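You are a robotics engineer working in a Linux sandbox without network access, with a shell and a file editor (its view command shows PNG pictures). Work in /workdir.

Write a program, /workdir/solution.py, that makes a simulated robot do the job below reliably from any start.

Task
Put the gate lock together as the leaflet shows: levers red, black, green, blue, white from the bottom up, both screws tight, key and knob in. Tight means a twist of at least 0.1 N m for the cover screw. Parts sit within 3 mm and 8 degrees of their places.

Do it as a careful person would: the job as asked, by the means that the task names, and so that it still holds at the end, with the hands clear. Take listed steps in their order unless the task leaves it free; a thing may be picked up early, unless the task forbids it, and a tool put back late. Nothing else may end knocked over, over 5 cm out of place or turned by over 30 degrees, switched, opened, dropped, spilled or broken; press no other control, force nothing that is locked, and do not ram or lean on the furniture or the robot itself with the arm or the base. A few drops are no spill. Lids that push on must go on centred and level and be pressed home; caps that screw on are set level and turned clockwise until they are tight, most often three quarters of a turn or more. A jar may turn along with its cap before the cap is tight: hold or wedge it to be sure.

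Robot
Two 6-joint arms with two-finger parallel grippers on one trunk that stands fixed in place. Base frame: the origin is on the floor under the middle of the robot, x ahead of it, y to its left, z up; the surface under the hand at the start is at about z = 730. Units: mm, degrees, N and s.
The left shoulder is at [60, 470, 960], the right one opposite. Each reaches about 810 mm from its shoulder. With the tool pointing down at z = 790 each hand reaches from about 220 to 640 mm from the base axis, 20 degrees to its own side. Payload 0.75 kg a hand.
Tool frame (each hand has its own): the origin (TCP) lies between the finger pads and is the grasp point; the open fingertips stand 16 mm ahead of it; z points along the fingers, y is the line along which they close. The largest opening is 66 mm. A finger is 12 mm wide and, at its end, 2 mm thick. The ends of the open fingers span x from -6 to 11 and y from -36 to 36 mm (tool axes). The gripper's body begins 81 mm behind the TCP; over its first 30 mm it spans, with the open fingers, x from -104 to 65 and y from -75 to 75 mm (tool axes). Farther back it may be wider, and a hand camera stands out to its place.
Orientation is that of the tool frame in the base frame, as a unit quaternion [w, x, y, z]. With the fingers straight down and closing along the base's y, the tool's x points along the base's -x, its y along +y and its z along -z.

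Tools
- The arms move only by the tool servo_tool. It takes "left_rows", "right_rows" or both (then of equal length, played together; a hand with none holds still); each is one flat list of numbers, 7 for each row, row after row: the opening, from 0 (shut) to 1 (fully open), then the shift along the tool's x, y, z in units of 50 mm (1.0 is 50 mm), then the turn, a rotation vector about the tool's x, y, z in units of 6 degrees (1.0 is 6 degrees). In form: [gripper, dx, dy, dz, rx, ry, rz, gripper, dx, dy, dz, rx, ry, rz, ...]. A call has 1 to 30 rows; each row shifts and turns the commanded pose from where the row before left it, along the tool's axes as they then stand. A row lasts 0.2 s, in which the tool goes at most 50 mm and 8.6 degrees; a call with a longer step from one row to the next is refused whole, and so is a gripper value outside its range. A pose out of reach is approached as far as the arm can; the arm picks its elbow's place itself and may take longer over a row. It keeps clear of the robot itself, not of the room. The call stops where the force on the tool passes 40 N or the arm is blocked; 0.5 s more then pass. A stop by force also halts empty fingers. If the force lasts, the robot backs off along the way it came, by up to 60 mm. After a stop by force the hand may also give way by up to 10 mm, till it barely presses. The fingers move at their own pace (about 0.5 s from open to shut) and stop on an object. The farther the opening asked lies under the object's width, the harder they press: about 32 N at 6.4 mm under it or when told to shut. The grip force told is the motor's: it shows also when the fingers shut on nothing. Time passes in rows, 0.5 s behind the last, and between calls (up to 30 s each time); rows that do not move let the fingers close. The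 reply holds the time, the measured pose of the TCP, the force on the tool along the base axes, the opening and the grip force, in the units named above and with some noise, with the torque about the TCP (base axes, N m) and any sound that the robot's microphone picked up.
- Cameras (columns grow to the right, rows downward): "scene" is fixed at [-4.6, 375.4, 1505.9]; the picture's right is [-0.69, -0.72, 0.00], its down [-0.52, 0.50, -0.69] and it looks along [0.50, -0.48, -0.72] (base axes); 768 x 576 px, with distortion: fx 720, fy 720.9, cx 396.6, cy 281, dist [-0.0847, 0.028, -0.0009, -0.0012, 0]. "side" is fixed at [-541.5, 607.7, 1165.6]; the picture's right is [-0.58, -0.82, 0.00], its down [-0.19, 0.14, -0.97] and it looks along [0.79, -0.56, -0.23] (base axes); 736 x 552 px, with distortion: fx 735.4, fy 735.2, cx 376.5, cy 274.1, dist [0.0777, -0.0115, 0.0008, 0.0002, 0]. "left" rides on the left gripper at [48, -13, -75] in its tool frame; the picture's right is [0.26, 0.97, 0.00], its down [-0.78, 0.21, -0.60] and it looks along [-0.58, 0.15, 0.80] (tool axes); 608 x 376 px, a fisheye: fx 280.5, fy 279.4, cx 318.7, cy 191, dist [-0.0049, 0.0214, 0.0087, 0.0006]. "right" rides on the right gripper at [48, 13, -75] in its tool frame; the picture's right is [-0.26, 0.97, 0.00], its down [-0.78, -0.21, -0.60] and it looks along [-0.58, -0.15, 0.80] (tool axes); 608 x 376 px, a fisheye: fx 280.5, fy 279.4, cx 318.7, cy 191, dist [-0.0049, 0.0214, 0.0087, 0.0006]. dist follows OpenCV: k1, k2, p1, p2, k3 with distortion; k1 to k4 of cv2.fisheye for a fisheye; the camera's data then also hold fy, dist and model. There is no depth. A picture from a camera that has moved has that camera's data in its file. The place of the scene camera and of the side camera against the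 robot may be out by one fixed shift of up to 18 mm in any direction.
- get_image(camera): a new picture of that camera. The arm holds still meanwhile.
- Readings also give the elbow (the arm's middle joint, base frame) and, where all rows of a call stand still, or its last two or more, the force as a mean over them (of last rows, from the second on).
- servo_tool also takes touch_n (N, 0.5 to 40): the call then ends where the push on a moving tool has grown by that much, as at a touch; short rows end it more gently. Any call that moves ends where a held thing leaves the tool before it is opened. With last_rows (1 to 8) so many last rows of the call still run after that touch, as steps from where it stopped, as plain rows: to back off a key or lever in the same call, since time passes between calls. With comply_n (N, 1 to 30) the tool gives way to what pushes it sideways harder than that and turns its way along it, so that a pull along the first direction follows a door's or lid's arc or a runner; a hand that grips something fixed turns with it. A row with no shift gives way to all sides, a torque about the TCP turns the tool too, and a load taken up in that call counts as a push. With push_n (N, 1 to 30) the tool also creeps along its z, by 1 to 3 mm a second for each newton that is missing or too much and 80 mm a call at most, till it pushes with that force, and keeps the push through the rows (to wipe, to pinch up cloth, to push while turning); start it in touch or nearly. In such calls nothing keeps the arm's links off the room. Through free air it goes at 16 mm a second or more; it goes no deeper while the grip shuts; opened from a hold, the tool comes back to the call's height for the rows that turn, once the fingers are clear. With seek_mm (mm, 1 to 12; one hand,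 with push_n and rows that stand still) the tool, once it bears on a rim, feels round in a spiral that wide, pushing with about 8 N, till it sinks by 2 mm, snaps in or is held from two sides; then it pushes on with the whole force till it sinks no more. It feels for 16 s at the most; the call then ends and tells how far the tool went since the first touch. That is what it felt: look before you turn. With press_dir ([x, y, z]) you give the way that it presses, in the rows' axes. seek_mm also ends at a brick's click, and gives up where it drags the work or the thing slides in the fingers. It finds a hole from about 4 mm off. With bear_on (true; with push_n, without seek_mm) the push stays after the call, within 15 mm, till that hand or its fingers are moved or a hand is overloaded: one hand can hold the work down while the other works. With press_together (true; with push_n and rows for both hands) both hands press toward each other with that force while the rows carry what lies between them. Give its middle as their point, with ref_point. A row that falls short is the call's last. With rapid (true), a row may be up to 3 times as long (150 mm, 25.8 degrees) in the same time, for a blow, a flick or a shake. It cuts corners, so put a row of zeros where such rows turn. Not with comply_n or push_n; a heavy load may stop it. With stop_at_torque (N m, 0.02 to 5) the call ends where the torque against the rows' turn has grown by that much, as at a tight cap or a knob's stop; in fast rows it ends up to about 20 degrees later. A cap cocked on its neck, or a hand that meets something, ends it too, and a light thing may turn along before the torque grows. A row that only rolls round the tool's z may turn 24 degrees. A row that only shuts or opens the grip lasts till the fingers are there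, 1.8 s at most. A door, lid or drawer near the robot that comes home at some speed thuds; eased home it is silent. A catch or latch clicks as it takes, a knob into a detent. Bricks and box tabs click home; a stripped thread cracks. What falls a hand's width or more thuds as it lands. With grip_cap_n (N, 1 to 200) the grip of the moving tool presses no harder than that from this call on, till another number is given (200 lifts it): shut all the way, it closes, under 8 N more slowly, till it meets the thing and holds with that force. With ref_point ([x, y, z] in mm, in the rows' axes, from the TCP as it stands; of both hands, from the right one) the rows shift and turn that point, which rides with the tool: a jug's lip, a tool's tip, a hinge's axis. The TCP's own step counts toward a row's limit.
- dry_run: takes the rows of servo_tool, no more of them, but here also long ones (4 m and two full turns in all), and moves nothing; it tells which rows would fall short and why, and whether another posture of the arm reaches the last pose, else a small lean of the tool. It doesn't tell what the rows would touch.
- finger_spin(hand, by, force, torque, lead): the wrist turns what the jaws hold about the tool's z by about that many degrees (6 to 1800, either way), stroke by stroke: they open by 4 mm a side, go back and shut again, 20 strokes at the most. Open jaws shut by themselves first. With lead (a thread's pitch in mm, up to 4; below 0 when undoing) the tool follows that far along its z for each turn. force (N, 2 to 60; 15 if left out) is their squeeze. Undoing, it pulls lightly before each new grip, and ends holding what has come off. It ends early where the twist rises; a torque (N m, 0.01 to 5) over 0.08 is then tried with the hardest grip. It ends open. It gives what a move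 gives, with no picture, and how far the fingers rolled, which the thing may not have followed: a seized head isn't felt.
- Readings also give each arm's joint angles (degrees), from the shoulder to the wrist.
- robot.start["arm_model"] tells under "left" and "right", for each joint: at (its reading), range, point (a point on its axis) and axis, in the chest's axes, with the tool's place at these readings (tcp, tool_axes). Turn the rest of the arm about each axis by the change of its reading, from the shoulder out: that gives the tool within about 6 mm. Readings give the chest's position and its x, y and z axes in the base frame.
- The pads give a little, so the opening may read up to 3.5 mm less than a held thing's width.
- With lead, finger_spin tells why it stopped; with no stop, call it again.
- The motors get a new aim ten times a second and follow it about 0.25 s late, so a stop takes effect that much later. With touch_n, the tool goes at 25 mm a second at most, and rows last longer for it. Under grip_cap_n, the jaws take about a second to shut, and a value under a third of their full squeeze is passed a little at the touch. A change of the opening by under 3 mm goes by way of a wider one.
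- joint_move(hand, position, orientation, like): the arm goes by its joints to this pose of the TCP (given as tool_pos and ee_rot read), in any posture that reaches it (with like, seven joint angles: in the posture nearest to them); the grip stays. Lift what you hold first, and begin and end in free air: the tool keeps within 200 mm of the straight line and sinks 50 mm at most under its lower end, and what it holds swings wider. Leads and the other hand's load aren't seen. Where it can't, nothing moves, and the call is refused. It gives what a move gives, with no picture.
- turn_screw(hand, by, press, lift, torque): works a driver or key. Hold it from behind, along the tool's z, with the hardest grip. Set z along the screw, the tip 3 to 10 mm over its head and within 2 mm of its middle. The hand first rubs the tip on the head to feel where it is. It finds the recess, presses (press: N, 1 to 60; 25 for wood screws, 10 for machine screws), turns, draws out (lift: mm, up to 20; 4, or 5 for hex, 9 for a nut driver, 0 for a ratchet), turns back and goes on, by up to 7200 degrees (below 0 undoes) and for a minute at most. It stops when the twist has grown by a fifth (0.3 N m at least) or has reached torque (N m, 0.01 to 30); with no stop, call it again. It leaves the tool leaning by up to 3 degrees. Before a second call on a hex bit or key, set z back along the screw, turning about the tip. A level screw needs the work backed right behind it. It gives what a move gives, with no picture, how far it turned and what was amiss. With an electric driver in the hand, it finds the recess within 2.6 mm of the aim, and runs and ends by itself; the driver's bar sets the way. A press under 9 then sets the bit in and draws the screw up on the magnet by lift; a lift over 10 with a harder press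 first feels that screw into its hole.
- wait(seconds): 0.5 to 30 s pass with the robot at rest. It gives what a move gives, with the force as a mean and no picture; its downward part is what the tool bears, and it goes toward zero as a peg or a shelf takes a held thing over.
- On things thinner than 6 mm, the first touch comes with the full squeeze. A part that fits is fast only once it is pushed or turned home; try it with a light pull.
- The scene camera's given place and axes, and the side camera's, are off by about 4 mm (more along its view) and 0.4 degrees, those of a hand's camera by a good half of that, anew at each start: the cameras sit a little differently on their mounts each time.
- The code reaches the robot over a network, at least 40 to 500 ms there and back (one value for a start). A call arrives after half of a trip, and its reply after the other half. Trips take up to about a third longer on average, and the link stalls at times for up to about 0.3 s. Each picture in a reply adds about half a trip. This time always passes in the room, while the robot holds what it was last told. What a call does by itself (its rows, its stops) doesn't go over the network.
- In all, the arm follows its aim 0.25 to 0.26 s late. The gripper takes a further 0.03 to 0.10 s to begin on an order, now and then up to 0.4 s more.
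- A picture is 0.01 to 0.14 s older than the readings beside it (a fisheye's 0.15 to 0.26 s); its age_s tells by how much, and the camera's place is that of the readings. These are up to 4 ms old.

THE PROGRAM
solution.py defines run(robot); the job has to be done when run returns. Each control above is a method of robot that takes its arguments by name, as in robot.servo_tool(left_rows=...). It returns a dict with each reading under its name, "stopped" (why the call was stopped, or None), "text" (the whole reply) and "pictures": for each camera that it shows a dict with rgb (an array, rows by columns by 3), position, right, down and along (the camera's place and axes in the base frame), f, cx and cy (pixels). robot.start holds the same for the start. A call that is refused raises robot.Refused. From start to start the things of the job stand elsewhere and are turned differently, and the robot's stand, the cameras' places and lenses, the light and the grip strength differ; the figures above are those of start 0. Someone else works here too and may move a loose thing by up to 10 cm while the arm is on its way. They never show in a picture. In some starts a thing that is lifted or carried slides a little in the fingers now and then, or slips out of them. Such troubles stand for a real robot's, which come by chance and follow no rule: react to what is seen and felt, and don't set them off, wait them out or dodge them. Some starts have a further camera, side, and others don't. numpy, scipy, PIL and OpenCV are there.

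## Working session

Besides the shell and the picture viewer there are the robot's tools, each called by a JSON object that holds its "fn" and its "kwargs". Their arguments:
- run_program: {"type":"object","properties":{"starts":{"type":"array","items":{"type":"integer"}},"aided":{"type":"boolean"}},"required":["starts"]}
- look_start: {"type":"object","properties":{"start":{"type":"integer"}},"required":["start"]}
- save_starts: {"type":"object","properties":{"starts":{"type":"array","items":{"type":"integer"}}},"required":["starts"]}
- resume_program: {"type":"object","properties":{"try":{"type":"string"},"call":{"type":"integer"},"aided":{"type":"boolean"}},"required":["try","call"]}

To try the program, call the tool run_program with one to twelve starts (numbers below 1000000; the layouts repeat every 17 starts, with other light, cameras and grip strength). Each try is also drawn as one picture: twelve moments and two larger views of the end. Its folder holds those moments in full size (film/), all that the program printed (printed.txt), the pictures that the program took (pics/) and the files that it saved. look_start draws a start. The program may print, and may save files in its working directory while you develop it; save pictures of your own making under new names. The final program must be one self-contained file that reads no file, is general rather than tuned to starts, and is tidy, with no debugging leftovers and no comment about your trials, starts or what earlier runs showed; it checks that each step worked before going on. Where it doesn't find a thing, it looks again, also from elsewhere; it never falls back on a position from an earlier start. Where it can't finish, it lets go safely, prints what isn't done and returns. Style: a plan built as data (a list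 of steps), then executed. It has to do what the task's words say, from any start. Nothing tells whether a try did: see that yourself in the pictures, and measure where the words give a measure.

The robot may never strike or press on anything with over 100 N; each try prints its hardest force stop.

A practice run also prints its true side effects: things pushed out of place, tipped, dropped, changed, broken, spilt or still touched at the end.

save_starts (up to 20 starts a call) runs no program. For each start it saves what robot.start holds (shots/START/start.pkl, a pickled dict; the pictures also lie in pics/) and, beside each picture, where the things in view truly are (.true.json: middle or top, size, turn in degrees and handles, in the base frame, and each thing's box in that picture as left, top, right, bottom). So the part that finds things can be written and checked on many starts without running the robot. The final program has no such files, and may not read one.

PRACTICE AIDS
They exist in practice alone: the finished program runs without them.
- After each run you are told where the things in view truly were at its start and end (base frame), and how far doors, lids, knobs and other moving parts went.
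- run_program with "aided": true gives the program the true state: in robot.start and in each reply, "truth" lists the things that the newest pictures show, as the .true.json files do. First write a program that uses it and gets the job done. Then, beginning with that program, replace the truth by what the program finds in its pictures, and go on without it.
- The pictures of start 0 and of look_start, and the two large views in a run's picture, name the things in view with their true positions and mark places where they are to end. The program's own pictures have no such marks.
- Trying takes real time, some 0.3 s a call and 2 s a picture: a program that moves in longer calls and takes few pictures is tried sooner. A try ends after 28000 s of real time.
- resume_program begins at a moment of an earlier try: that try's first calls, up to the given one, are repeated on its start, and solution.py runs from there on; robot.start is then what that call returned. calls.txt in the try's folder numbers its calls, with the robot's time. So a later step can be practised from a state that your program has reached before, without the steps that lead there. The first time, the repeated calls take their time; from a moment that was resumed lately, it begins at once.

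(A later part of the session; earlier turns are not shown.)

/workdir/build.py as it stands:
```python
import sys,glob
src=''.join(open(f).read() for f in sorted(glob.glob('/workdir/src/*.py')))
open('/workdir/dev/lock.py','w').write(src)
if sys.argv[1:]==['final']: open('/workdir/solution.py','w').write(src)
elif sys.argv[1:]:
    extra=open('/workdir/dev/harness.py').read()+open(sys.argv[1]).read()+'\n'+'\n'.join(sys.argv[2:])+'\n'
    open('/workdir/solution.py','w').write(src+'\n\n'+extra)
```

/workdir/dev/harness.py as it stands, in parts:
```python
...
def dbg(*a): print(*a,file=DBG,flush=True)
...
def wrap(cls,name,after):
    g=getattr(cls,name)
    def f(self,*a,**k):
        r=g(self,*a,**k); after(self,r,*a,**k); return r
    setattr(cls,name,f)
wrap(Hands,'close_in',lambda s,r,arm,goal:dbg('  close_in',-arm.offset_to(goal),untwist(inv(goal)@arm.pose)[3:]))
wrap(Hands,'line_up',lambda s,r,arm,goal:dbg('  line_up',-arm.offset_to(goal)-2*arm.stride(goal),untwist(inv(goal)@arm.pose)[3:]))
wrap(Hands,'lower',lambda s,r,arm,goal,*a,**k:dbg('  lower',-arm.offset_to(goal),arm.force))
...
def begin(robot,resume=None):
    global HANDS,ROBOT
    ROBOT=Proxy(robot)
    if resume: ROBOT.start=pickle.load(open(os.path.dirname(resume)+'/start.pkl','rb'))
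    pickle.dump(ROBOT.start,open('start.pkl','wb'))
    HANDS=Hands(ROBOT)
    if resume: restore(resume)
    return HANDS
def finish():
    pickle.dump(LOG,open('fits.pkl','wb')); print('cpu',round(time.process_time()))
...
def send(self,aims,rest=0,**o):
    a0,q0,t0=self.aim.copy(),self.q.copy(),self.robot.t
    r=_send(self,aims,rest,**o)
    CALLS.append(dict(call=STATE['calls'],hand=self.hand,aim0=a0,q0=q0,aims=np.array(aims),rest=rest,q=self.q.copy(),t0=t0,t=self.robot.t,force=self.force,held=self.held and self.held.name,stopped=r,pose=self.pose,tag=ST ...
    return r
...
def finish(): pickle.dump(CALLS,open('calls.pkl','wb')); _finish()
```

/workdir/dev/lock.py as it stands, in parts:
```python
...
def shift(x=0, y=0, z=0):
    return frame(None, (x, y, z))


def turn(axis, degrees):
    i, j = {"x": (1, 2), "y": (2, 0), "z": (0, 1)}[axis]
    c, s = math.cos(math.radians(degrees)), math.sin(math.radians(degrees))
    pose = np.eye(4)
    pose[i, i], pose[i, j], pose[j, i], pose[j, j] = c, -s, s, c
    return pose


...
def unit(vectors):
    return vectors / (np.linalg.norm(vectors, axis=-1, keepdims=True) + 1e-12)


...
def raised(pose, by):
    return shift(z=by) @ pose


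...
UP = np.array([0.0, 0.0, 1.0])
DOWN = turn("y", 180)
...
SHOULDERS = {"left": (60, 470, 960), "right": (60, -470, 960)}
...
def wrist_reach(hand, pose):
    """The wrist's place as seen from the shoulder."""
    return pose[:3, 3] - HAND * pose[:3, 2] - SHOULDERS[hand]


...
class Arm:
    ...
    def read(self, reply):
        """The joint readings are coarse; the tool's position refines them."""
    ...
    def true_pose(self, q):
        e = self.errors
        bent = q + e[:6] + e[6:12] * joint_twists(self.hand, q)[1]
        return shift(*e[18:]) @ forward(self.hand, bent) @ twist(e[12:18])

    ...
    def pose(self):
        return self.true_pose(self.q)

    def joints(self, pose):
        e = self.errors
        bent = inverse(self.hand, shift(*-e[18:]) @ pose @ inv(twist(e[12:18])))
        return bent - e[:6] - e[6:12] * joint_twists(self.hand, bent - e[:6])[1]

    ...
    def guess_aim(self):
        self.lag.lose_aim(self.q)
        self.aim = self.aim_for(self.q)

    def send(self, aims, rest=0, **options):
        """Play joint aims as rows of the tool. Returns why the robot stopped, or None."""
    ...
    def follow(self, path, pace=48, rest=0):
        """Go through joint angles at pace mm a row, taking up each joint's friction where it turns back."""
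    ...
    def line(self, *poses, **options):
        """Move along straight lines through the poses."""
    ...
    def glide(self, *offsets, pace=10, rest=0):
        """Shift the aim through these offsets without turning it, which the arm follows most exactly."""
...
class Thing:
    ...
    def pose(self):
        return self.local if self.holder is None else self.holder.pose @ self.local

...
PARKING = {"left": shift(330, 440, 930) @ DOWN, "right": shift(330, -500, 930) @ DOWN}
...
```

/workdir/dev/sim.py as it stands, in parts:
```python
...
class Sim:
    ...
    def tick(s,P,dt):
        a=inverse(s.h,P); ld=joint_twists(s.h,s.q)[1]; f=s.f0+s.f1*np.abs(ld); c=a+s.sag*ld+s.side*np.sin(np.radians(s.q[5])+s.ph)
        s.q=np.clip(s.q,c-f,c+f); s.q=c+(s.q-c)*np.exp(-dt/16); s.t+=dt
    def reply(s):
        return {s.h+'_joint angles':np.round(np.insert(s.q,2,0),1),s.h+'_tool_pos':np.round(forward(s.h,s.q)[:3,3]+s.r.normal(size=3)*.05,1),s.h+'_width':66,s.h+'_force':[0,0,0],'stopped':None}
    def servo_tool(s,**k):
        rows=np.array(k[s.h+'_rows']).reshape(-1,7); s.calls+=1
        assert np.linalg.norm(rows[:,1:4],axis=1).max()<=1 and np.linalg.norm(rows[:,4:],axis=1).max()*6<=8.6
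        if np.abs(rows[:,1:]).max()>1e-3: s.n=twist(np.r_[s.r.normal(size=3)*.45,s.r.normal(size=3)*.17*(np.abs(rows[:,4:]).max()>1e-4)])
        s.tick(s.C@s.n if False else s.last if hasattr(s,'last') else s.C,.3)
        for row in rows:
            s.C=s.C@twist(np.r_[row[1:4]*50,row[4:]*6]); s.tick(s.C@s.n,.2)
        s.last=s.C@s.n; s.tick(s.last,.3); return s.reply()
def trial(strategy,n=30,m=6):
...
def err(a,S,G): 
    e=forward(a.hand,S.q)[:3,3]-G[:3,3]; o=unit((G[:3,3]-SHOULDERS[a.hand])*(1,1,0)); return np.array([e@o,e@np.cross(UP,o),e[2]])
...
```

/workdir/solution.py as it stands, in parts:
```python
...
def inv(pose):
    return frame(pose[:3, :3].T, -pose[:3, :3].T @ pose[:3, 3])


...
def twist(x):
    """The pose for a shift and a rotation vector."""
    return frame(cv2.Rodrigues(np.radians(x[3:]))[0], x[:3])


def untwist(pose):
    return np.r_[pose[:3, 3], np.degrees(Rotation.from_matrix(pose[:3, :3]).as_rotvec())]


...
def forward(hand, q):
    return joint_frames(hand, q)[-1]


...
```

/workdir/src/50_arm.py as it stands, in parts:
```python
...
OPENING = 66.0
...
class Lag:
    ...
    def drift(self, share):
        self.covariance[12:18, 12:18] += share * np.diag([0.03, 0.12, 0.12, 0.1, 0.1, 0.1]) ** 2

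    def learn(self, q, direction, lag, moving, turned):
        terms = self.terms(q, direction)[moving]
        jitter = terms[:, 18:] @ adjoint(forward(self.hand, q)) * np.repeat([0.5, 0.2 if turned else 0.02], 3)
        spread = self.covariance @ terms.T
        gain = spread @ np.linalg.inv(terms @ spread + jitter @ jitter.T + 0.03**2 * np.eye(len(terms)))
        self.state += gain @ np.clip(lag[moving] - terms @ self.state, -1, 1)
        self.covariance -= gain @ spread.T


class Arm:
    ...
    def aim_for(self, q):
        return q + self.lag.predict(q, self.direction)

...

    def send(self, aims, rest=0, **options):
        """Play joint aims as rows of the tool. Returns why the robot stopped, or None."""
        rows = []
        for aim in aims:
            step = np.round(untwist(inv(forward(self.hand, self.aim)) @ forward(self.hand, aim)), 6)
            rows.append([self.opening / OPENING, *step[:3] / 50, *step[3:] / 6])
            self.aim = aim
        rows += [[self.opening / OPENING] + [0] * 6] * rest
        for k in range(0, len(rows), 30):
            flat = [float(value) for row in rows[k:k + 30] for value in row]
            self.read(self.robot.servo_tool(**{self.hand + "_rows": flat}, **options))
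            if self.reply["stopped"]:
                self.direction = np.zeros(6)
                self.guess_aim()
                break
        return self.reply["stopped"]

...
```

```bash
cd /workdir; cat dev/sim.py dev/x4.py dev/k1.py dev/vf.py dev/util.py dev/data.py; ls runs/016_start1 runs/017_start1
```

```text
from util import *
class Sim:
    def __init__(s,seed,hand):
        s.r=np.random.default_rng(seed); s.h=hand; r=s.r
        s.f0=np.array([0.2,0.22,0.2,0.14,0.28,0.12])*np.exp(r.normal(size=6)*.2); s.f1=0.6*np.exp(r.normal(size=6)*.15); s.sag=np.array([0,1.25,.85,1,1,0])*np.exp(r.normal(size=6)*.12)
        s.side=r.normal(size=6)*np.array([0,.1,.1,.1,.12,.02]); s.ph=r.normal(size=6)*2
        s.C=shift(380,200*np.sign(SHOULDERS[hand][1]),1000)@DOWN; s.q=inverse(hand,s.C); s.n=np.eye(4); s.t=0; s.calls=0
        s.tick(s.C,8); s.start=s.reply(); 
        cam=forward(hand,s.q); s.start['pictures']={hand:dict(right=cam[:3,0],down=cam[:3,1],along=cam[:3,2],position=cam[:3,3])}
    def tick(s,P,dt):
        a=inverse(s.h,P); ld=joint_twists(s.h,s.q)[1]; f=s.f0+s.f1*np.abs(ld); c=a+s.sag*ld+s.side*np.sin(np.radians(s.q[5])+s.ph)
        s.q=np.clip(s.q,c-f,c+f); s.q=c+(s.q-c)*np.exp(-dt/16); s.t+=dt
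    def reply(s):
        return {s.h+'_joint angles':np.round(np.insert(s.q,2,0),1),s.h+'_tool_pos':np.round(forward(s.h,s.q)[:3,3]+s.r.normal(size=3)*.05,1),s.h+'_width':66,s.h+'_force':[0,0,0],'stopped':None}
    def servo_tool(s,**k):
        rows=np.array(k[s.h+'_rows']).reshape(-1,7); s.calls+=1
        assert np.linalg.norm(rows[:,1:4],axis=1).max()<=1 and np.linalg.norm(rows[:,4:],axis=1).max()*6<=8.6
        if np.abs(rows[:,1:]).max()>1e-3: s.n=twist(np.r_[s.r.normal(size=3)*.45,s.r.normal(size=3)*.17*(np.abs(rows[:,4:]).max()>1e-4)])
        s.tick(s.C@s.n if False else s.last if hasattr(s,'last') else s.C,.3)
        for row in rows:
            s.C=s.C@twist(np.r_[row[1:4]*50,row[4:]*6]); s.tick(s.C@s.n,.2)
        s.last=s.C@s.n; s.tick(s.last,.3); return s.reply()
def trial(strategy,n=30,m=6):
    out=[]
    for seed in range(n):
        h=('left','right')[seed%2]; S=Sim(seed,h); a=Arm(S,h); r=np.random.default_rng(seed+100)
        for k in range(m):
            while True:
                G=shift(r.uniform(350,500),r.uniform(-200,0),r.uniform(775,800))@turn('z',r.choice([-90,90,0,40]))@turn('y',-r.choice([0,10,28,35]))@DOWN
                if joint_margin(h,G)>4 and joint_margin(h,raised(G,60))>2: break
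            a.follow([a.joints(shift(r.uniform(300,500),np.sign(SHOULDERS[h][1])*r.uniform(150,400),850)@DOWN)])
            out.append(strategy(a,S,G,r))
    return np.array(out)
def err(a,S,G): 
    e=forward(a.hand,S.q)[:3,3]-G[:3,3]; o=unit((G[:3,3]-SHOULDERS[a.hand])*(1,1,0)); return np.array([e@o,e@np.cross(UP,o),e[2]])
def mk(n,lead,fb,vis=0.8,stepdown=6):
    def st(a,S,G,r):
        G0=shift(*r.normal(size=3)*vis)@G; s=a.stride(G); c0=S.calls
        a.follow([a.joints(raised(G0,80)),a.joints(shift(*(n+lead)*s)@G0),a.joints(shift(*n*s)@G0)],rest=1); e0=err(a,S,shift(*n*s)@G0)
        S.tick(S.last,1.5); a.q=S.q.copy()
        off=a.offset_to(G)+n*s
        if np.linalg.norm(off[:2])>1.5 or abs(off[2])>3:
            a.line(shift(*(n+lead)*s)@G,shift(*n*s)@G,pace=20)
        e1=err(a,S,shift(*n*s)@G)
        for k in range(n-1,-1,-1): a.glide(a.offset_to(G)+k*s)
        e2=err(a,S,G); E=[]
        for k in range(5):
            a.glide(a.offset_to(G)*(fb,fb,0)-stepdown*UP); E.append(err(a,S,G))
        c=S.calls-c0; P=a.pose; U=[]
        a.line(raised(P,6),pace=10); U=err(a,S,raised(P,6)); a.line(raised(P,40),pace=20)
        return np.r_[e0,e1,e2,E[0][:2],E[4][:2],U,c]
    return st
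if __name__=='__main__':
  for args in ((2,2,0),(2,2,.6),(3,2,.6),(3,2,1)):
    o=trial(mk(*args)); print(args,'rms',np.sqrt((o**2).mean(0)),'\n     p95',np.percentile(abs(o),95,axis=0))
def run(robot):
    H=begin(robot); rng=np.random.default_rng(3)
    H.arms['right'].follow([H.arms['right'].joints(PARKING['right'])])
    for h,spots in (('left',[(400,-40,-90,25),(380,200,-90,0)]),('right',[(420,-110,90,0),(450,-330,0,10)])):
        a=H.arms[h]
        for x,y,yaw,lean in spots:
            G=shift(x,y,850)@turn('z',yaw)@turn('y',-lean)@DOWN
            STATE['tag']='arrive'; a.follow([a.joints(raised(G,60)),a.joints(raised(G,20))],rest=1)
            out=unit((G[:3,3]-SHOULDERS[h])*(1,1,0)); side=np.cross(UP,out)
            STATE['tag']='down'
            for k in range(5): a.glide(-6*UP)
            STATE['tag']='rest'; a.send([],rest=1); a.send([],rest=10)
            for d,n in ((out*1.5,4),(-out*1.5,5),(out*1.5,3),(side,4),(-side,5),(UP*3,6),(-UP*3,6)):
                STATE['tag']='seq'
                for k in range(n): a.glide(d)
            STATE['tag']='line'
            for k in range(3): a.line(shift(*rng.normal(size=2)*2,-4)@a.pose)
            a.line(raised(a.pose,80))
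        a.follow([a.joints(PARKING[h])])
    finish()
from util import *
import sys
C=pickle.load(open(sorted(glob.glob(f'/workdir/runs/{sys.argv[1]}*/calls.pkl'))[-1],'rb'))
a,b=int(sys.argv[2]),int(sys.argv[3])
for c in C[a:b]:
    aim=c['aims'][-1] if len(c['aims']) else c['aim0']; h=c['hand']
    F=lambda q: forward(h,q)[:3,3]
    out=unit((F(c['q'])-SHOULDERS[h])*(1,1,0)); B=np.array([out,np.cross(UP,out),UP])
    f=lambda v,n=1: ' '.join(f'{x:{4+n}.{n}f}' for x in v)
    print(c['call'],(c['tag'] or '')[:4],'|',f(B@(F(aim)-F(c['aim0']))),'|',f(B@(F(c['q'])-F(c['q0']))),'| lag',f(aim-c['q'],2))
"""view logged fits: vf.py run ids [scale] [radius]"""
from util import *
import sys,lock
TH={t.name:t.shape for t in lock_parts()}
def shp(n): return getattr(lock,n,None) or TH.get(n)
class FA: 
    def __init__(s,e): s.q=np.zeros(6); s.width=e['width']; s.e=e; s.mount=inv(e['tool'])@e['pose']; s.hand=e['hand']
    def true_pose(s,q): return s.e['tool']
def pic(e): return Picture(FA(e),dict(rgb=e['rgb'],f=280.5,fy=279.4,cx=318.7,cy=191.,dist=np.array([-0.0049,0.0214,0.0087,0.0006])))
def fits(run): return pickle.load(open(sorted(glob.glob(f'/workdir/runs/{run}*/fits.pkl'))[-1],'rb'))
def show(e,scale=1,r=None,guess=False,plain=False):
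    p=pic(e); im=cv2.resize(p.rgb,None,fx=scale,fy=scale,interpolation=cv2.INTER_CUBIC); sh=shp(e['name'])
    if p.rgb.mean()<200: im=(255*(im/255.)**0.7).astype(np.uint8)
    sol=[(shp(n),T) for n,T in e['solids'] if shp(n)]+p.fingers()
    for T,col in ([(e['guess'],(255,0,0))] if guess else [])+([] if plain else [(e['fit'],(0,255,0))]):
        for u in p.outline(sh,T,sol)[1]:
            x,y=np.round((u+.5)*scale-.5).astype(int); im[y:y+1+(scale>2),x:x+1+(scale>2)]=col
    if r:
        x,y=(np.clip(p.project(apply(e['fit'],sh.middle)),0,(607,375))*scale).astype(int); R=int(r*scale)
        im=cv2.copyMakeBorder(im,R,R,R,R,cv2.BORDER_CONSTANT)[y:y+2*R,x:x+2*R].copy()
    cv2.putText(im,f"{e['name']} {e['score']:.2f}",(3,14),0,.5,(255,255,0),1); return im
if __name__=='__main__':
    L=fits(sys.argv[1]); ids=sys.argv[2].split(','); sc=float(sys.argv[3]) if len(sys.argv)>3 else 1; r=int(sys.argv[4]) if len(sys.argv)>4 else None
    ims=[show(L[int(i.strip('pg'))],sc,r,'g' in i,'p' in i) for i in ids]
    grid(ims,min(len(ims),max(1,1830//ims[0].shape[1])))
from lock import *
from data import *
import time
np.set_printoptions(precision=2,suppress=True,linewidth=200)
LV={'red':(5.9,-2),'black':(1.4,-7),'green':(4.4,-4),'blue':(2.8,-8),'white':(7.3,-3)}
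LVS={c:lever(*p) for c,p in LV.items()}
def truth_poses(T):
    out={}
    M={'lock case':('case',CASE,(0,0)),'dead bolt':('bolt',BOLT,(0,0)),'bevelled latch':('latch',LATCH,(0,-6)),'brass ward ring':('ring',RING,(0,0)),
       'brass follower':('follower',FOLLOWER,(-2.7,0)),'lock cover plate':('cover',COVER,(0,0)),'gate key':('key',KEY,(0,0)),'brass door knob':('knob',KNOB,(0,0)),
       'cover screw':('screw1',SCREW,(0,0)),'cover screw2':('screw2',SCREW,(0,0))}
    for c in LV: M[c+'-marked lock lever']=(c,LVS[c],(27.5,-LV[c][0]/2))
    for k,(n,sh,o) in M.items():
        if k in T:
            t=T[k]; z=t['foot_top_z'][0] if n!='cover' else t['centre'][2]-7
            out[n]=(sh,shift(*t['centre'][:2],z)@turn('z',t['yaw'])@shift(-o[0],-o[1]))
    return out
class Rb: pass
def load(s):
    d=survey(s); rb=Rb(); rb.start=d['start']; A={h:Arm(rb,h) for h in SHOULDERS}
    P=[]
    for e in [dict(hand=h,data=rb.start['pictures'][h],width=rb.start[h+'_width']) for h in A]+d['log']:
        a=A[e['hand']]; a.q=inverse(a.hand,a.camera_pose(e['data'])@inv(a.given_mount)); a.width=e['width']; P.append(Picture(a,e['data']))
    return A,P,truth(d)
def draw(pic,items,scale=1,crop=None,fingers=True):
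    im=cv2.resize(pic.rgb,None,fx=scale,fy=scale,interpolation=cv2.INTER_CUBIC)
    for k,it in enumerate(items):
        sh,T=it[:2]; col=it[2] if len(it)>2 else (0,255,0)
        for u in pic.outline(sh,T,pic.fingers() if fingers else [])[1]:
            x,y=np.round((u+.5)*scale-.5).astype(int); im[y:y+1+(scale>2),x:x+1+(scale>2)]=col
    if crop is not None:
        c,r=crop; x,y=(np.array(c)*scale).astype(int); r=int(r*scale)
        im=cv2.copyMakeBorder(im,r,r,r,r,cv2.BORDER_CONSTANT); x=int(np.clip(x,0,im.shape[1]-2*r)); y=int(np.clip(y,0,im.shape[0]-2*r)); im=im[y:y+2*r,x:x+2*r]
    return im
def loadcal(s):
    A,P,T=load(s); C,L=pickle.load(open('/workdir/dev/cal.pkl','rb'))[s]; TP=truth_poses(T)
    for h,a in A.items(): a.errors,a.mount=C[h]
    for p in P: p.update()
    a=np.array([TP[n][1][:2,3] for n in L]); b=np.array([L[n][:2,3] for n in L])
    ca,cb=a.mean(0),b.mean(0); H=(a-ca).T@(b-cb); th=np.degrees(np.arctan2(H[0,1]-H[1,0],H[0,0]+H[1,1]))
    G=shift(*cb)@turn('z',th)@shift(*-ca)
    TP={n:(sh,L[n] if n in L else G@T0) for n,(sh,T0) in TP.items()}
    return A,P,T,TP,G
import pickle,glob,json,numpy as np,cv2
def survey(s):
    f=[g for g in sorted(glob.glob(f'/workdir/runs/01[1-4]_start{s}/log.pkl'))][-1]
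    return pickle.load(open(f,'rb'))
def things(t): return t['things'] if isinstance(t,dict) else t
def truth(d):
    T={}
    for t in [d['start'].get('truth')]+[e['truth'] for e in d['log']]:
        if t is None: continue
        for x in things(t):
            k=x['name']
            if k=='cover screw':
                k=next((n for n in ('cover screw','cover screw2') if n not in T or np.linalg.norm(np.array(T[n]['centre'])-x['centre'])<5))
            T.setdefault(k,x)
    return T
def grid(ims,cols,name='/workdir/m1.png'):
    h=max(i.shape[0] for i in ims); w=max(i.shape[1] for i in ims); rows=-(-len(ims)//cols)
    M=np.zeros((rows*h,cols*w,3),np.uint8)
    for k,i in enumerate(ims): M[k//cols*h:k//cols*h+i.shape[0],k%cols*w:k%cols*w+i.shape[1]]=i
    cv2.imwrite(name,M[...,::-1])
runs/016_start1:
calls.txt
ck0.pkl
ck1.pkl
ck2.pkl
ck3.pkl
dbg.txt
film
film.png
fits.pkl
pics
printed.txt
solution.py
start.pkl

runs/017_start1:
calls.pkl
calls.txt
dbg.txt
film
film.png
fits.pkl
pics
printed.txt
solution.py
start.pkl
```

View /workdir/start0/pics/000_scene.png

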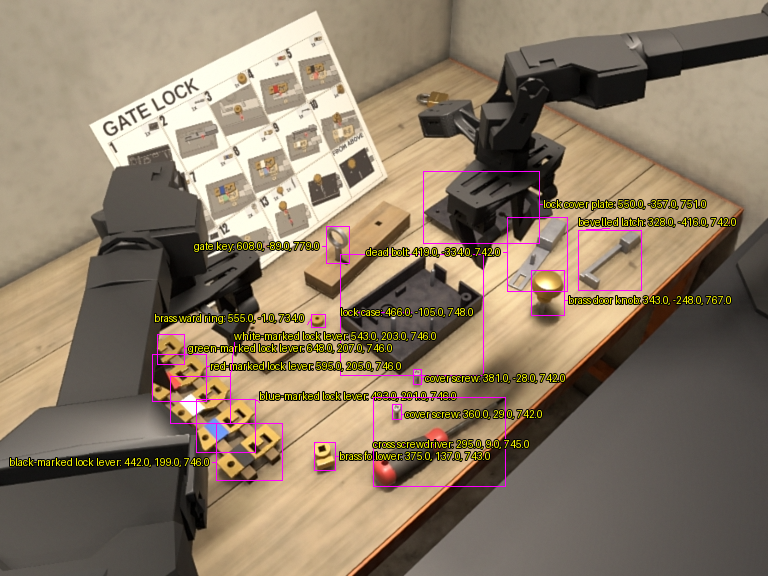

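```bash
cd /workdir; python3 build.py; cd dev; export OMP_NUM_THREADS=1; python3 k1.py 017 0 96; time python3 sim.py
```

```text
1  |  36.1 -428.7 -74.1 |  34.9 -429.2 -66.1 | lag   0.16  -0.85   0.14   0.10  -0.58   0.12
2 arri | 247.4 -109.1 -147.3 | 244.8 -107.0 -147.5 | lag  -0.13  -0.29  -0.72  -0.24   0.04   0.04
3 down |   0.0  -0.0  -6.0 |   0.6   0.2  -4.5 | lag  -0.14  -0.36  -0.29  -0.35  -0.29   0.27
4 down |   0.0  -0.0  -6.0 |   0.6  -0.0  -5.6 | lag  -0.13  -0.48   0.02  -0.40  -0.47   0.36
5 down |   0.0  -0.0  -6.0 |   0.0   0.2  -7.3 | lag  -0.15  -0.51  -0.22  -0.34  -0.08   0.30
6 down |   0.0  -0.0  -6.0 |  -0.4  -0.3  -6.2 | lag  -0.11  -0.41  -0.44  -0.35   0.08   0.48
7 down |  -0.0  -0.0  -6.0 |   0.2   0.3  -6.2 | lag  -0.15  -0.52  -0.28  -0.32  -0.02   0.28
8 rest |   0.0   0.0   0.0 |  -0.1  -0.0  -0.3 | lag  -0.15  -0.51  -0.36  -0.31   0.05   0.25
9 rest |   0.0   0.0   0.0 |  -0.2  -0.2  -0.7 | lag  -0.14  -0.66  -0.17  -0.33  -0.21   0.32
10 seq |   1.5  -0.0  -0.0 |  -0.5  -0.0  -2.5 | lag  -0.12  -0.47  -0.98  -0.36   0.28   0.28
11 seq |   1.5  -0.0  -0.0 |   0.9  -0.1  -1.2 | lag  -0.16  -0.50  -1.17  -0.16   0.35   0.10
12 seq |   1.5  -0.0  -0.0 |   1.9  -0.2   1.2 | lag  -0.13  -0.48  -0.95  -0.23   0.14   0.22
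13 seq |   1.5   0.0  -0.0 |   2.6  -0.8  -1.0 | lag  -0.08  -0.80  -0.55  -0.12   0.08   0.24
14 seq |  -1.5  -0.0  -0.0 |   0.0  -0.1  -0.0 | lag  -0.05  -1.17   0.14  -0.22  -0.23   0.41
15 seq |  -1.5  -0.0   0.0 |  -2.4  -0.2  -3.6 | lag  -0.02  -1.55   0.27  -0.36  -0.42   0.59
16 seq |  -1.5  -0.0  -0.0 |  -2.7   0.1  -4.8 | lag   0.02  -1.90   0.09  -0.54  -0.22   0.62
17 seq |  -1.5  -0.0  -0.0 |  -1.8  -0.2  -2.4 | lag   0.03  -2.20   0.21  -0.52  -0.31   0.52
18 seq |  -1.5  -0.0   0.0 |  -2.5  -0.3  -4.3 | lag   0.03  -2.58   0.13  -0.43  -0.20   0.40
19 seq |   1.5   0.0  -0.0 |  -0.0  -0.0   0.2 | lag   0.01  -2.22  -0.52  -0.35   0.07   0.26
20 seq |   1.5   0.0  -0.0 |   0.1  -0.1   0.3 | lag   0.02  -1.72  -1.47  -0.22   0.71   0.04
21 seq |   1.5   0.0  -0.0 |   3.7   0.1   6.4 | lag  -0.03  -1.42  -0.83  -0.14   0.15   0.16
22 seq |  -0.0   1.0  -0.0 |   0.1  -0.1   0.2 | lag   0.08  -1.41  -0.83  -0.18   0.16   0.30
23 seq |  -0.0   1.0   0.0 |   0.1   0.1   0.1 | lag   0.18  -1.32  -1.01  -0.16   0.38   0.25
24 seq |  -0.0   1.0  -0.0 |   0.1   0.4   0.2 | lag   0.24  -1.32  -0.96  -0.19   0.36   0.34
25 seq |  -0.0   1.0  -0.0 |   0.0   0.2   0.1 | lag   0.32  -1.30  -0.98  -0.22   0.39   0.43
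26 seq |   0.0  -1.0  -0.0 |   0.1   0.0   0.1 | lag   0.22  -1.34  -0.87  -0.20   0.30   0.34
27 seq |   0.0  -1.0  -0.0 |   0.1   0.0   0.2 | lag   0.11  -1.38  -0.76  -0.18   0.19   0.25
28 seq |   0.0  -1.0  -0.0 |  -0.0  -0.0   0.1 | lag   0.01  -1.39  -0.72  -0.15   0.13   0.15
29 seq |   0.0  -1.0  -0.0 |   0.1   0.0   0.1 | lag  -0.09  -1.43  -0.61  -0.16   0.04   0.16
30 seq |   0.0  -1.0   0.0 |   0.2  -0.2   0.3 | lag  -0.18  -1.48  -0.46  -0.16  -0.09   0.11
31 seq |  -0.0  -0.0   3.0 |  -1.0  -0.3  -0.1 | lag  -0.16  -1.54  -0.96  -0.02   0.36  -0.01
32 seq |  -0.0   0.0   3.0 |  -0.9  -0.1  -0.2 | lag  -0.17  -1.79  -1.04   0.01   0.34   0.01
33 seq |   0.0   0.0   3.0 |  -0.4  -0.3   0.6 | lag  -0.11  -2.08  -0.88  -0.16   0.14   0.24
34 seq |  -0.0   0.0   3.0 |  -0.1  -0.0   2.1 | lag  -0.13  -2.19  -0.83  -0.12   0.06   0.05
35 seq |  -0.0   0.0   3.0 |  -0.2   0.0   1.0 | lag  -0.13  -2.32  -0.95  -0.10   0.21   0.14
36 seq |   0.0   0.0   3.0 |   0.1  -0.1   3.5 | lag  -0.12  -2.19  -1.13  -0.09   0.37   0.12
37 seq |  -0.0  -0.0  -3.0 |   0.1   0.1   0.3 | lag  -0.12  -1.97  -0.88  -0.19  -0.07   0.29
38 seq |   0.0  -0.0  -3.0 |   1.5   0.2   0.7 | lag  -0.12  -1.74  -0.68  -0.25  -0.04   0.30
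39 seq |   0.0  -0.0  -3.0 |   1.1   0.2   0.5 | lag  -0.11  -1.51  -0.48  -0.33  -0.11   0.42
40 seq |  -0.0   0.0  -3.0 |   0.9   0.1   0.1 | lag  -0.10  -1.27  -0.40  -0.37  -0.08   0.40
41 seq |  -0.0   0.0  -3.0 |   0.5   0.2  -1.2 | lag  -0.10  -1.02  -0.57  -0.37   0.20   0.38
42 seq |   0.0  -0.0  -3.0 |   1.0  -0.2   0.1 | lag  -0.07  -0.85  -0.32  -0.45   0.03   0.44
43 line |   8.3   1.5  -4.7 |   5.4   0.6  -5.8 | lag  -0.07  -0.36  -1.47  -0.11   0.44   0.09
44 line |   2.6   0.2  -4.1 |   2.5  -0.1  -3.6 | lag  -0.05  -0.47  -1.09  -0.19  -0.06   0.43
45 line |  -2.8  -2.5  -8.1 |   0.7  -0.4  -3.0 | lag  -0.20  -0.36  -0.48  -0.23   0.05   0.00
46 line |   1.8   1.3 102.8 |  -1.4  -1.7  78.9 | lag  -0.04  -1.91  -1.69   0.22   0.44   0.05
47 arri | -180.2 177.2 -58.4 | -175.7 174.9 -29.3 | lag   0.15  -0.30   0.08  -0.05  -0.47   0.28
48 down |   0.0  -0.0  -6.0 |  -0.0  -0.0  -6.2 | lag   0.09  -0.26  -0.02   0.09  -0.30   0.15
49 down |   0.0  -0.0  -6.0 |  -1.5   0.3  -5.7 | lag   0.11  -0.05  -0.30  -0.05  -0.34   0.25
50 down |   0.0  -0.0  -6.0 |   0.7  -0.1  -7.5 | lag   0.12  -0.32  -0.20  -0.05  -0.17   0.26
51 down |  -0.0  -0.0  -6.0 |  -0.0   0.0  -5.8 | lag   0.12  -0.31  -0.17  -0.05  -0.21   0.26
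52 down |   0.0  -0.0  -6.0 |  -0.5   0.3  -6.2 | lag   0.07  -0.25  -0.31  -0.05  -0.12   0.22
53 rest |   0.0   0.0   0.0 |  -0.1   0.1  -0.3 | lag   0.06  -0.27  -0.35  -0.05  -0.06   0.21
54 rest |   0.0   0.0   0.0 |  -0.6  -0.2  -0.4 | lag   0.10  -0.29  -0.42  -0.06  -0.10   0.25
55 seq |   1.5  -0.0   0.0 |  -0.1   0.2  -1.8 | lag   0.03  -0.36  -0.71   0.05   0.04   0.12
56 seq |   1.5  -0.0  -0.0 |  -0.3  -0.1  -1.0 | lag   0.10  -0.19  -1.24  -0.09   0.40   0.27
57 seq |   1.5  -0.0  -0.0 |   1.7   0.1  -0.3 | lag   0.09  -0.25  -1.20  -0.09   0.42   0.25
58 seq |   1.5  -0.0  -0.0 |   1.8  -0.0  -0.4 | lag   0.09  -0.34  -1.13  -0.09   0.45   0.25
59 seq |  -1.5   0.0  -0.0 |   0.0  -0.0   0.1 | lag   0.09  -0.56  -0.73  -0.09   0.26   0.25
60 seq |  -1.5   0.0  -0.0 |   0.0   0.0  -0.1 | lag   0.04  -0.87  -0.23   0.04  -0.06   0.13
61 seq |  -1.5   0.0  -0.0 |  -0.5  -0.0  -0.3 | lag   0.10  -1.12   0.12  -0.11  -0.26   0.28
62 seq |  -1.5   0.0  -0.0 |  -2.7   0.1  -1.8 | lag   0.05  -1.32   0.04  -0.01  -0.33   0.17
63 seq |  -1.5   0.0  -0.0 |  -1.3   0.2  -1.2 | lag   0.03  -1.55   0.14  -0.02  -0.31   0.15
64 seq |   1.5  -0.0  -0.0 |  -0.2  -0.1  -0.1 | lag   0.04  -1.29  -0.32  -0.02  -0.11   0.16
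65 seq |   1.5  -0.0  -0.0 |   0.1   0.1   0.1 | lag   0.03  -1.06  -0.69  -0.02   0.02   0.15
66 seq |   1.5  -0.0  -0.0 |   1.9  -0.2   1.1 | lag   0.04  -0.81  -0.85   0.02   0.28   0.15
67 seq |   0.0   1.0  -0.0 |   0.4   0.1   1.2 | lag   0.17  -0.75  -0.68   0.01   0.04   0.19
68 seq |   0.0   1.0  -0.0 |   0.4   1.1  -0.3 | lag   0.21  -0.83  -0.60  -0.13   0.06   0.31
69 seq |   0.0   1.0  -0.0 |   0.1   0.6   0.0 | lag   0.26  -0.84  -0.59  -0.13   0.06   0.37
70 seq |   0.0   1.0  -0.0 |   0.1   0.1  -0.0 | lag   0.39  -0.85  -0.57  -0.13   0.05   0.50
71 seq |  -0.0  -1.0  -0.0 |  -0.0   0.0   0.1 | lag   0.26  -0.84  -0.57  -0.13   0.03   0.36
72 seq |  -0.0  -1.0  -0.0 |   0.1   0.1   0.0 | lag   0.11  -0.85  -0.54  -0.13   0.02   0.30
73 seq |  -0.0  -1.0  -0.0 |  -0.0  -0.0   0.1 | lag  -0.02  -0.84  -0.54  -0.13   0.01   0.16
74 seq |  -0.0  -1.0  -0.0 |   0.1  -0.3   0.0 | lag  -0.12  -0.86  -0.51  -0.13  -0.00   0.07
75 seq |  -0.0  -1.0  -0.0 |  -0.0  -0.3   0.0 | lag  -0.22  -0.86  -0.51  -0.12  -0.00   0.13
76 seq |  -0.0  -0.0   3.0 |  -0.8  -0.6   0.2 | lag  -0.19  -1.15  -0.66  -0.01   0.20   0.09
77 seq |   0.0   0.0   3.0 |  -1.6  -0.1   0.1 | lag  -0.15  -1.39  -0.92  -0.04   0.36   0.15
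78 seq |  -0.0   0.0   3.0 |  -0.9   0.0   0.5 | lag  -0.19  -1.69  -0.99   0.06   0.38  -0.11
79 seq |  -0.0   0.0   3.0 |  -0.7  -0.1   2.3 | lag  -0.17  -1.76  -1.03   0.03   0.26  -0.08
80 seq |   0.0  -0.0   3.0 |  -0.4  -0.0   2.8 | lag  -0.17  -1.71  -1.17   0.03   0.35  -0.07
81 seq |  -0.0  -0.0   3.0 |   0.6  -0.0   3.6 | lag  -0.11  -1.64  -1.14  -0.09   0.37   0.05
82 seq |   0.0   0.0  -3.0 |   0.4  -0.0   0.2 | lag  -0.16  -1.33  -0.93   0.06  -0.05  -0.08
83 seq |   0.0   0.0  -3.0 |   2.2   0.0   0.1 | lag  -0.14  -1.04  -0.69  -0.02   0.01   0.15
84 seq |  -0.0  -0.0  -3.0 |   1.0  -0.1  -0.0 | lag  -0.14  -0.71  -0.57   0.02  -0.10   0.13
85 seq |  -0.0  -0.0  -3.0 |   1.7  -0.0  -0.2 | lag  -0.10  -0.43  -0.39  -0.07  -0.09   0.13
86 seq |  -0.0  -0.0  -3.0 |   1.1  -0.2  -1.8 | lag  -0.08  -0.36  -0.24  -0.05  -0.09   0.14
87 seq |  -0.0   0.0  -3.0 |  -0.3   0.1  -3.5 | lag  -0.09  -0.37  -0.35  -0.05   0.03   0.13
88 line |  -3.5  -3.5  -6.2 |  -2.5  -2.0  -5.4 | lag  -0.22  -0.34  -0.23  -0.28   0.08  -0.09
89 line |  -2.3   6.1   5.7 |  -5.4   3.0  -5.1 | lag   0.10  -1.93  -0.04  -0.02  -0.16   0.03
90 line |  -2.3  -0.7 -15.6 |   0.7   0.4  -5.1 | lag   0.04  -0.33  -0.30  -0.28   0.22   0.24
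91 line |   4.6   0.6  95.5 |   3.3   0.8  81.3 | lag  -0.15  -2.17  -0.40   0.13   0.20  -0.39
92 line | -78.2 233.4  15.9 | -77.7 231.2  28.8 | lag   0.11  -0.99  -0.04  -0.21  -0.33   0.05
93 arri | 342.6 213.1 -64.8 | 341.6 214.5 -67.2 | lag  -0.21  -0.49  -0.29  -0.04  -0.14  -0.03
94 down |  -0.0   0.0  -6.0 |   0.4  -0.1  -4.3 | lag  -0.20  -0.45  -0.02  -0.04  -0.45  -0.02
95 down |   0.0  -0.0  -6.0 |   0.5  -0.1  -7.0 | lag  -0.19  -0.64   0.11  -0.04  -0.40  -0.01
96 down |  -0.0   0.0  -6.0 |  -0.8  -0.2  -4.7 | lag  -0.17  -0.39  -0.07  -0.04  -0.46   0.02
(2, 2, 0) rms [0.78 0.72 1.17 0.78 0.67 1.2  1.16 0.55 1.58 1.16 0.57 1.44 0.85 1.14 0.57 1.39 8.44] 
     p95 [1.66 1.44 2.48 1.36 1.28 2.35 2.53 1.   3.72 2.36 1.03 2.87 1.52 2.57 1.11 2.59 9.  ]
(2, 2, 0.6) rms [0.77 0.72 1.17 0.78 0.66 1.21 1.21 0.54 1.68 1.33 0.55 1.71 0.7  1.15 0.54 1.34 8.44] 
     p95 [1.63 1.45 2.48 1.34 1.25 2.32 2.52 1.01 3.81 2.58 1.06 3.47 1.23 2.3  1.16 2.58 9.  ]
(3, 2, 0.6) rms [0.89 0.77 1.21 0.71 0.74 1.22 0.97 0.52 1.66 1.29 0.59 1.71 0.76 1.14 0.53 1.45 9.46] 
     p95 [ 1.65  1.54  2.39  1.25  1.31  2.66  2.08  1.01  3.56  2.63  1.21  3.47  1.27  2.63  1.03  3.28 10.  ]
(3, 2, 1) rms [0.89 0.77 1.22 0.69 0.73 1.25 0.96 0.52 1.63 1.3  0.63 1.71 0.63 1.22 0.59 1.51 9.46] 
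     p95 [ 1.64  1.57  2.39  1.25  1.28  2.66  2.    1.03  3.55  2.69  1.22  3.5   1.06  2.76  1.21  3.67 10.  ]
real	0m36.055s
user	0m35.995s
sys	0m0.048s
```

```bash
cd /workdir/dev; export OMP_NUM_THREADS=1; cat > sim2.py <<'EOF'
from sim import *
def stride(a,G,h,k,side):
    q=a.joints(G); up=a.joints(raised(G,h))-q
    d=k*abs(up[1]-0*up[2])*np.sign(up[2]+1e-9)*np.array([0,-.5,1,0,-.5,0])
    out=unit(wrist_reach(a.hand,G)*(1,1,0))
    r=(a.true_pose(q+d)-G)[:3,3]@out
    return h*UP+r*out+side*np.cross(UP,out)
def mk(mode,h,k,side,n,fb,vis=0.8):
    def st(a,S,G,r):
        G0=shift(*r.normal(size=3)*vis)@G; s=stride(a,G,h,k,side); c0=S.calls
        a.follow([a.joints(raised(G0,80)),a.joints(shift(*(n+2)*s)@G0),a.joints(shift(*n*s)@G0)],rest=1); e0=err(a,S,shift(*n*s)@G0)
        S.tick(S.last,1.5); a.q=S.q.copy(); E=[]
        for j in range(n-1,-1,-1):
            if mode=='line': a.line(shift(*j*s)@G)
            else:
                want=(G0 if j==n-1 else G)[:3,3]+(j+1)*s; e=want-a.pose[:3,3]
                a.glide(G[:3,3]+j*s-want+fb*e)
        e2=err(a,S,G)
        for j in range(1,5):
            if mode=='line': a.line(raised(G,-6*j))
            else: a.glide(-6*UP)
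            E.append(err(a,S,raised(G,-6*j)))
        return np.r_[e0,e2,E[0],E[3]]
    return st
if __name__=='__main__':
  for args in (('line',6,.7,1.5,1,0),('line',6,.7,1.5,2,0),('line',6,0,0,2,0),('glide',6,.7,1.5,1,.6),('glide',6,.7,1.5,2,.6),('glide',8,.8,2,2,.6),('glide',6,0,0,2,0)):
    o=trial(mk(*args),20); print(args,'rms',np.sqrt((o**2).mean(0)),'\n     p95',np.percentile(abs(o),95,axis=0),'\n     mean',o.mean(0))
EOF
time python3 sim2.py
```

```text
('line', 6, 0.7, 1.5, 1, 0) rms [0.86 0.71 1.13 0.75 0.62 1.02 0.86 0.63 1.02 0.57 0.52 0.86] 
     p95 [1.95 1.45 2.46 1.34 1.23 1.7  1.82 1.15 1.94 1.14 0.96 1.57] 
     mean [-0.21  0.11 -0.24 -0.06 -0.01 -0.1  -0.02 -0.21  0.1  -0.01 -0.1  -0.03]
('line', 6, 0.7, 1.5, 2, 0) rms [0.92 0.71 1.24 0.59 0.52 0.82 0.86 0.49 1.06 0.93 0.53 1.19] 
     p95 [1.8  1.34 2.49 1.09 1.02 1.44 1.88 0.87 2.42 1.77 0.95 2.58] 
     mean [-0.26  0.08 -0.18  0.   -0.05  0.05 -0.06 -0.1  -0.04  0.16 -0.03 -0.  ]
('line', 6, 0, 0, 2, 0) rms [0.9  0.73 1.21 0.83 0.54 1.   0.92 0.52 1.08 0.95 0.5  1.2 ] 
     p95 [1.67 1.32 2.38 1.73 1.03 1.91 2.02 1.16 2.48 2.12 0.86 2.7 ] 
     mean [-0.24 -0.04 -0.14 -0.12 -0.08  0.   -0.1  -0.04 -0.09  0.07 -0.03 -0.09]
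('glide', 6, 0.7, 1.5, 1, 0.6) rms [0.88 0.73 1.12 1.31 0.64 1.92 1.3  0.66 1.63 1.46 0.86 1.38] 
     p95 [1.84 1.48 2.   3.07 1.33 4.53 2.76 1.24 3.88 3.11 1.42 2.5 ] 
     mean [-0.22  0.04 -0.15 -0.25 -0.06 -0.07 -0.28 -0.35  0.38 -0.84 -0.67  0.11]
('glide', 6, 0.7, 1.5, 2, 0.6) rms [0.93 0.72 1.23 1.04 0.5  1.34 0.97 0.48 1.27 1.41 0.67 1.49] 
     p95 [1.88 1.4  2.49 2.3  0.94 3.   2.1  0.92 3.05 2.86 1.18 3.2 ] 
     mean [-0.26 -0.01 -0.2  -0.25  0.08  0.21 -0.34 -0.15  0.23 -0.91 -0.48 -0.14]
('glide', 8, 0.8, 2, 2, 0.6) rms [0.92 0.72 1.22 0.94 0.51 1.21 0.88 0.5  1.2  1.49 0.71 1.47] 
     p95 [1.85 1.38 2.27 2.16 0.98 2.36 1.96 0.88 2.48 2.81 1.18 3.2 ] 
     mean [-0.27 -0.02 -0.21 -0.19  0.06  0.29 -0.34 -0.2   0.22 -1.02 -0.53 -0.27]
('glide', 6, 0, 0, 2, 0) rms [0.9  0.73 1.18 1.89 1.13 1.91 2.05 1.15 2.09 2.95 1.23 2.66] 
     p95 [1.83 1.35 2.41 4.53 2.03 3.84 4.39 2.09 3.88 5.43 2.16 5.45] 
     mean [-0.24 -0.07 -0.17 -1.17 -0.22 -0.78 -1.36 -0.24 -0.96 -2.4  -0.25 -1.8 ]
real	0m37.395s
user	0m37.155s
sys	0m0.088s
```

```bash
cd /workdir; cat > dev/x4.py <<'EOF'
def err(a,G):
    e=a.pose[:3,3]-G[:3,3]; o=unit((G[:3,3]-SHOULDERS[a.hand])*(1,1,0)); return np.array([e@o,e@np.cross(UP,o),e[2]])
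def run(robot):
    H=begin(robot); rng=np.random.default_rng(3); ALL=[]
    H.arms['right'].follow([H.arms['right'].joints(PARKING['right'])])
    for h,spots in (('left',[(400,-40,-90,25),(380,200,-90,0),(420,0,-90,10),(500,200,-90,10),(400,-20,-90,20),(300,200,0,0)]),('right',[(420,-110,90,0),(450,-330,0,10),(440,-60,-90,0),(350,-450,0,0),(440,-150,-90,0),(560,-300,0,10)])):
        a=H.arms[h]
        for x,y,yaw,lean in spots:
            G=shift(x,y,835)@turn('z',yaw)@turn('y',-lean)@DOWN
            STATE['tag']='arrive'; a.follow([a.joints(raised(G,60)),a.joints(raised(G,20))],rest=1); E=[err(a,raised(G,20))]
            STATE['tag']='down'
            for k in range(1,8): a.line(raised(G,20-5*k)); E.append(err(a,raised(G,20-5*k)))
            ALL.append(E); dbg(h,x,y,'\n',np.array(E).T)
            if x in (420,):
                a.line(raised(G,60)); a.line(raised(G,40)); P=a.pose
                for n in (1,2,3,3):
                    r=H.robot.servo_tool(**{h+'_rows':[1,0,0,0,0,0,0]*n},push_n=1,press_dir=list(P[:3,:3].T@-UP)); a.read(r)
                    dbg('push',n,err(a,P),a.force,r['time'],r['stopped'],r['text'][-200:] if n==1 else '')
                a.send([],rest=2); dbg('after',err(a,P)); a.guess_aim(); a.line(raised(a.pose,-5)); dbg('after',err(a,P))
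            a.line(raised(a.pose,80))
        a.follow([a.joints(PARKING[h])])
    print(np.sqrt((np.array(ALL)**2).mean(0)).T)
    finish()
EOF
python3 build.py dev/x4.py
```

```text
(no output)
```

{"fn": "run_program", "kwargs": {"starts": [1], "aided": true}}

```text
start 1: the program crashed; ended at 6 s after 3 calls; force stops 0; side effects: none; picture: runs/018_start1/film.png
truly, at the start (base frame, mm): lock case middle [408.0, -64.0, 748.0], turned -86.0 degrees; dead bolt middle [362.0, -250.0, 742.0], turned 89.0 degrees; brass ward ring middle [570.0, 152.0, 734.0], turned 164.0 degrees; red-marked lock lever middle [447.0, 190.0, 746.0], turned -90.0 degrees; black-marked lock lever middle [293.0, 190.0, 746.0], turned -90.0 degrees; green-marked lock lever middle [500.0, 190.0, 746.0], turned -90.0 degrees; blue-marked lock lever middle [345.0, 190.0, 746.0], turned -90.0 degrees; white-marked lock lever middle [394.0, 190.0, 746.0], turned -90.0 degrees; bevelled latch middle [275.0, -320.0, 742.0], turned 64.0 degrees; brass follower middle [427.0, 281.0, 743.0], turned 91.0 degrees; lock cover plate middle [516.0, -306.0, 751.0], turned -88.0 degrees; gate key middle [527.0, -33.0, 779.0], turned -92.0 degrees; brass door knob middle [556.0, -80.0, 767.0], turned 178.0 degrees; cover screw middle [269.0, 35.0, 742.0], turned -116.0 degrees; cover screw middle [254.0, 125.0, 742.0], turned -74.0 degrees; cross screwdriver middle [250.0, -108.0, 745.0], turned -95.0 degrees
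truly, at the end (base frame, mm): lock case middle [408.0, -64.0, 748.0], turned -86.0 degrees; dead bolt middle [362.0, -250.0, 742.0], turned 89.0 degrees; brass ward ring middle [570.0, 152.0, 734.0], turned 164.0 degrees; red-marked lock lever middle [447.0, 190.0, 746.0], turned -90.0 degrees; black-marked lock lever middle [293.0, 190.0, 746.0], turned -90.0 degrees; green-marked lock lever middle [500.0, 190.0, 746.0], turned -90.0 degrees; blue-marked lock lever middle [345.0, 190.0, 746.0], turned -90.0 degrees; white-marked lock lever middle [394.0, 190.0, 746.0], turned -90.0 degrees; bevelled latch middle [275.0, -320.0, 742.0], turned 64.0 degrees; brass follower middle [427.0, 281.0, 743.0], turned 91.0 degrees; lock cover plate middle [516.0, -306.0, 751.0], turned -88.0 degrees; gate key middle [527.0, -33.0, 779.0], turned -92.0 degrees; brass door knob middle [556.0, -80.0, 767.0], turned 178.0 degrees; cover screw middle [269.0, 35.0, 742.0], turned -116.0 degrees; cover screw middle [254.0, 125.0, 742.0], turned -74.0 degrees; lever rest middle [395.0, 190.0, 737.0], turned -90.0 degrees
Traceback (most recent call last):
  File "solution.py", line 1300, in run
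    for k in range(1,8): a.line(raised(G,20-5*k)); E.append(err(a,raised(G,20-5*k)))
                         ~~~~~~^^^^^^^^^^^^^^^^^^
  File "solution.py", line 733, in line
    return self.follow(path, **options)
           ~~~~~~~~~~~^^^^^^^^^^^^^^^^^
  File "solution.py", line 702, in follow
    stopped = self.send(aims, rest)
  File "solution.py", line 1283, in send
    r=_send(self,aims,rest,**o)
  File "solution.py", line 685, in send
    self.read(self.robot.servo_tool(**{self.hand + "_rows": flat}, **options))
              ~~~~~~~~~~~~~~~~~~~~~^^^^^^^^^^^^^^^^^^^^^^^^^^^^^^^^^^^^^^^^^^
  File "solution.py", line 1208, in f
    r=getattr(s.r,n)(**k); STATE['calls']+=1; s.t=r.get('time',s.t)
Refused: row 1 steps farther than a row can; nothing moved
```

```bash
cd /workdir; cat runs/018_start1/dbg.txt runs/018_start1/calls.txt | cut -c1-600; python3 - <<'EOF'
import re
p='/workdir/src/50_arm.py'; s=open(p).read()
a=s.index('    def send(self'); 
s=s[:a]+'''    def row_count(self, start, goal, pace=49):
        step = untwist(inv(forward(self.hand, start)) @ forward(self.hand, goal))
        return step, max(1, math.ceil(max(np.linalg.norm(step[:3]) / pace, np.linalg.norm(step[3:]) / 8.5)))

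    def rows_to(self, aim):
        step, count = self.row_count(self.aim, aim)
        if count > 1:
            return [row for part in np.linspace(self.aim, aim, count + 1)[1:] for row in self.rows_to(part)]
        self.aim = aim
        return [[self.opening / OPENING, *step[:3] / 50, *step[3:] / 6]]

    def send(self, aims, rest=0, **options):
        """Play joint aims as rows of the tool. Returns why the robot stopped, or None."""
        rows = [row for aim in aims for row in self.rows_to(aim)] + [[self.opening / OPENING] + [0] * 6] * rest
        for k in range(0, len(rows), 30):
            flat = [float(value) for row in rows[k:k + 30] for value in row]
            self.read(self.robot.servo_tool(**{self.hand + "_rows": flat}, **options))
            if self.reply["stopped"]:
                self.direction = np.zeros(6)
                self.guess_aim()
                break
        return self.reply["stopped"]

    def follow(self, path, pace=45, rest=0, free=True):
        """Go through joint angles at pace mm a row, taking up each joint's friction where it turns back.

        A move through free air also teaches how the joints lag.
        """
        start, q, aims, run = self.q, self.q, [], np.zeros(6)
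        for goal in path:
            change = goal - q
            direction = np.where(np.abs(change) > 0.03, np.sign(change), self.direction)
            run = np.where(direction == self.direction, run, 0) + change
            self.direction = direction
            count = self.row_count(q, goal, pace)[1]
            aims += list(np.linspace(self.aim_for(q), self.aim_for(goal), count + 1)[1:])
            q = goal
        stopped = self.send(aims, rest)
        if free and not stopped:
            self.lag.drift(min(1.0, 0.03 + np.abs(self.q - start).max() / 30))
            moving = (run + self.q - q) * self.direction > 0.1
            self.lag.learn(self.q, self.direction, self.aim - self.q, moving)
        return stopped

    def line(self, *poses, **options):
        """Move along straight lines through the poses."""
        path, here = [], self.pose
        for pose in poses:
            step = untwist(inv(here) @ pose)
            count = max(1, math.ceil(np.linalg.norm(step[:3]) / 44))
            path += [self.joints(here @ twist(step * k / count)) for k in range(1, count + 1)]
            here = pose
        return self.follow(path, **options)

    def grip(self, opening):
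        self.opening = float(np.clip(opening, 0, OPENING))
        return self.send([], rest=1)
'''
s=s.replace('def learn(self, q, direction, lag, moving, turned):','def learn(self, q, direction, lag, moving):').replace('np.repeat([0.5, 0.2 if turned else 0.02], 3)','np.repeat([0.5, 0.2], 3)')
open(p,'w').write(s)
p='/workdir/dev/harness.py'; s=open(p).read()
s=s.replace("wrap(Hands,'close_in'","#wrap(Hands,'close_in'").replace("wrap(Hands,'line_up'","#wrap(Hands,'line_up'")
s+='''
def run(robot):
    try: main(robot)
    except Setback as e: print('setback',e)
    except Exception: print(traceback.format_exc())
    finish()
'''
s=s.replace("tag=STATE.get('tag'),","tag=STATE.get('tag'),lagstate=self.lag.state.copy(),direction=self.direction.copy(),")
open(p,'w').write(s)
p='/workdir/dev/x4.py'; s=open(p).read()
s=s.replace('def run(','def main(').replace('    finish()\n','')
open(p,'w').write(s)
EOF
python3 build.py dev/x4.py; grep -n "def run" solution.py
```

```text
1 3.1 s servo_tool
2 5.4 s servo_tool
1140:    def run(self, hands):
1268:def run(robot):
```

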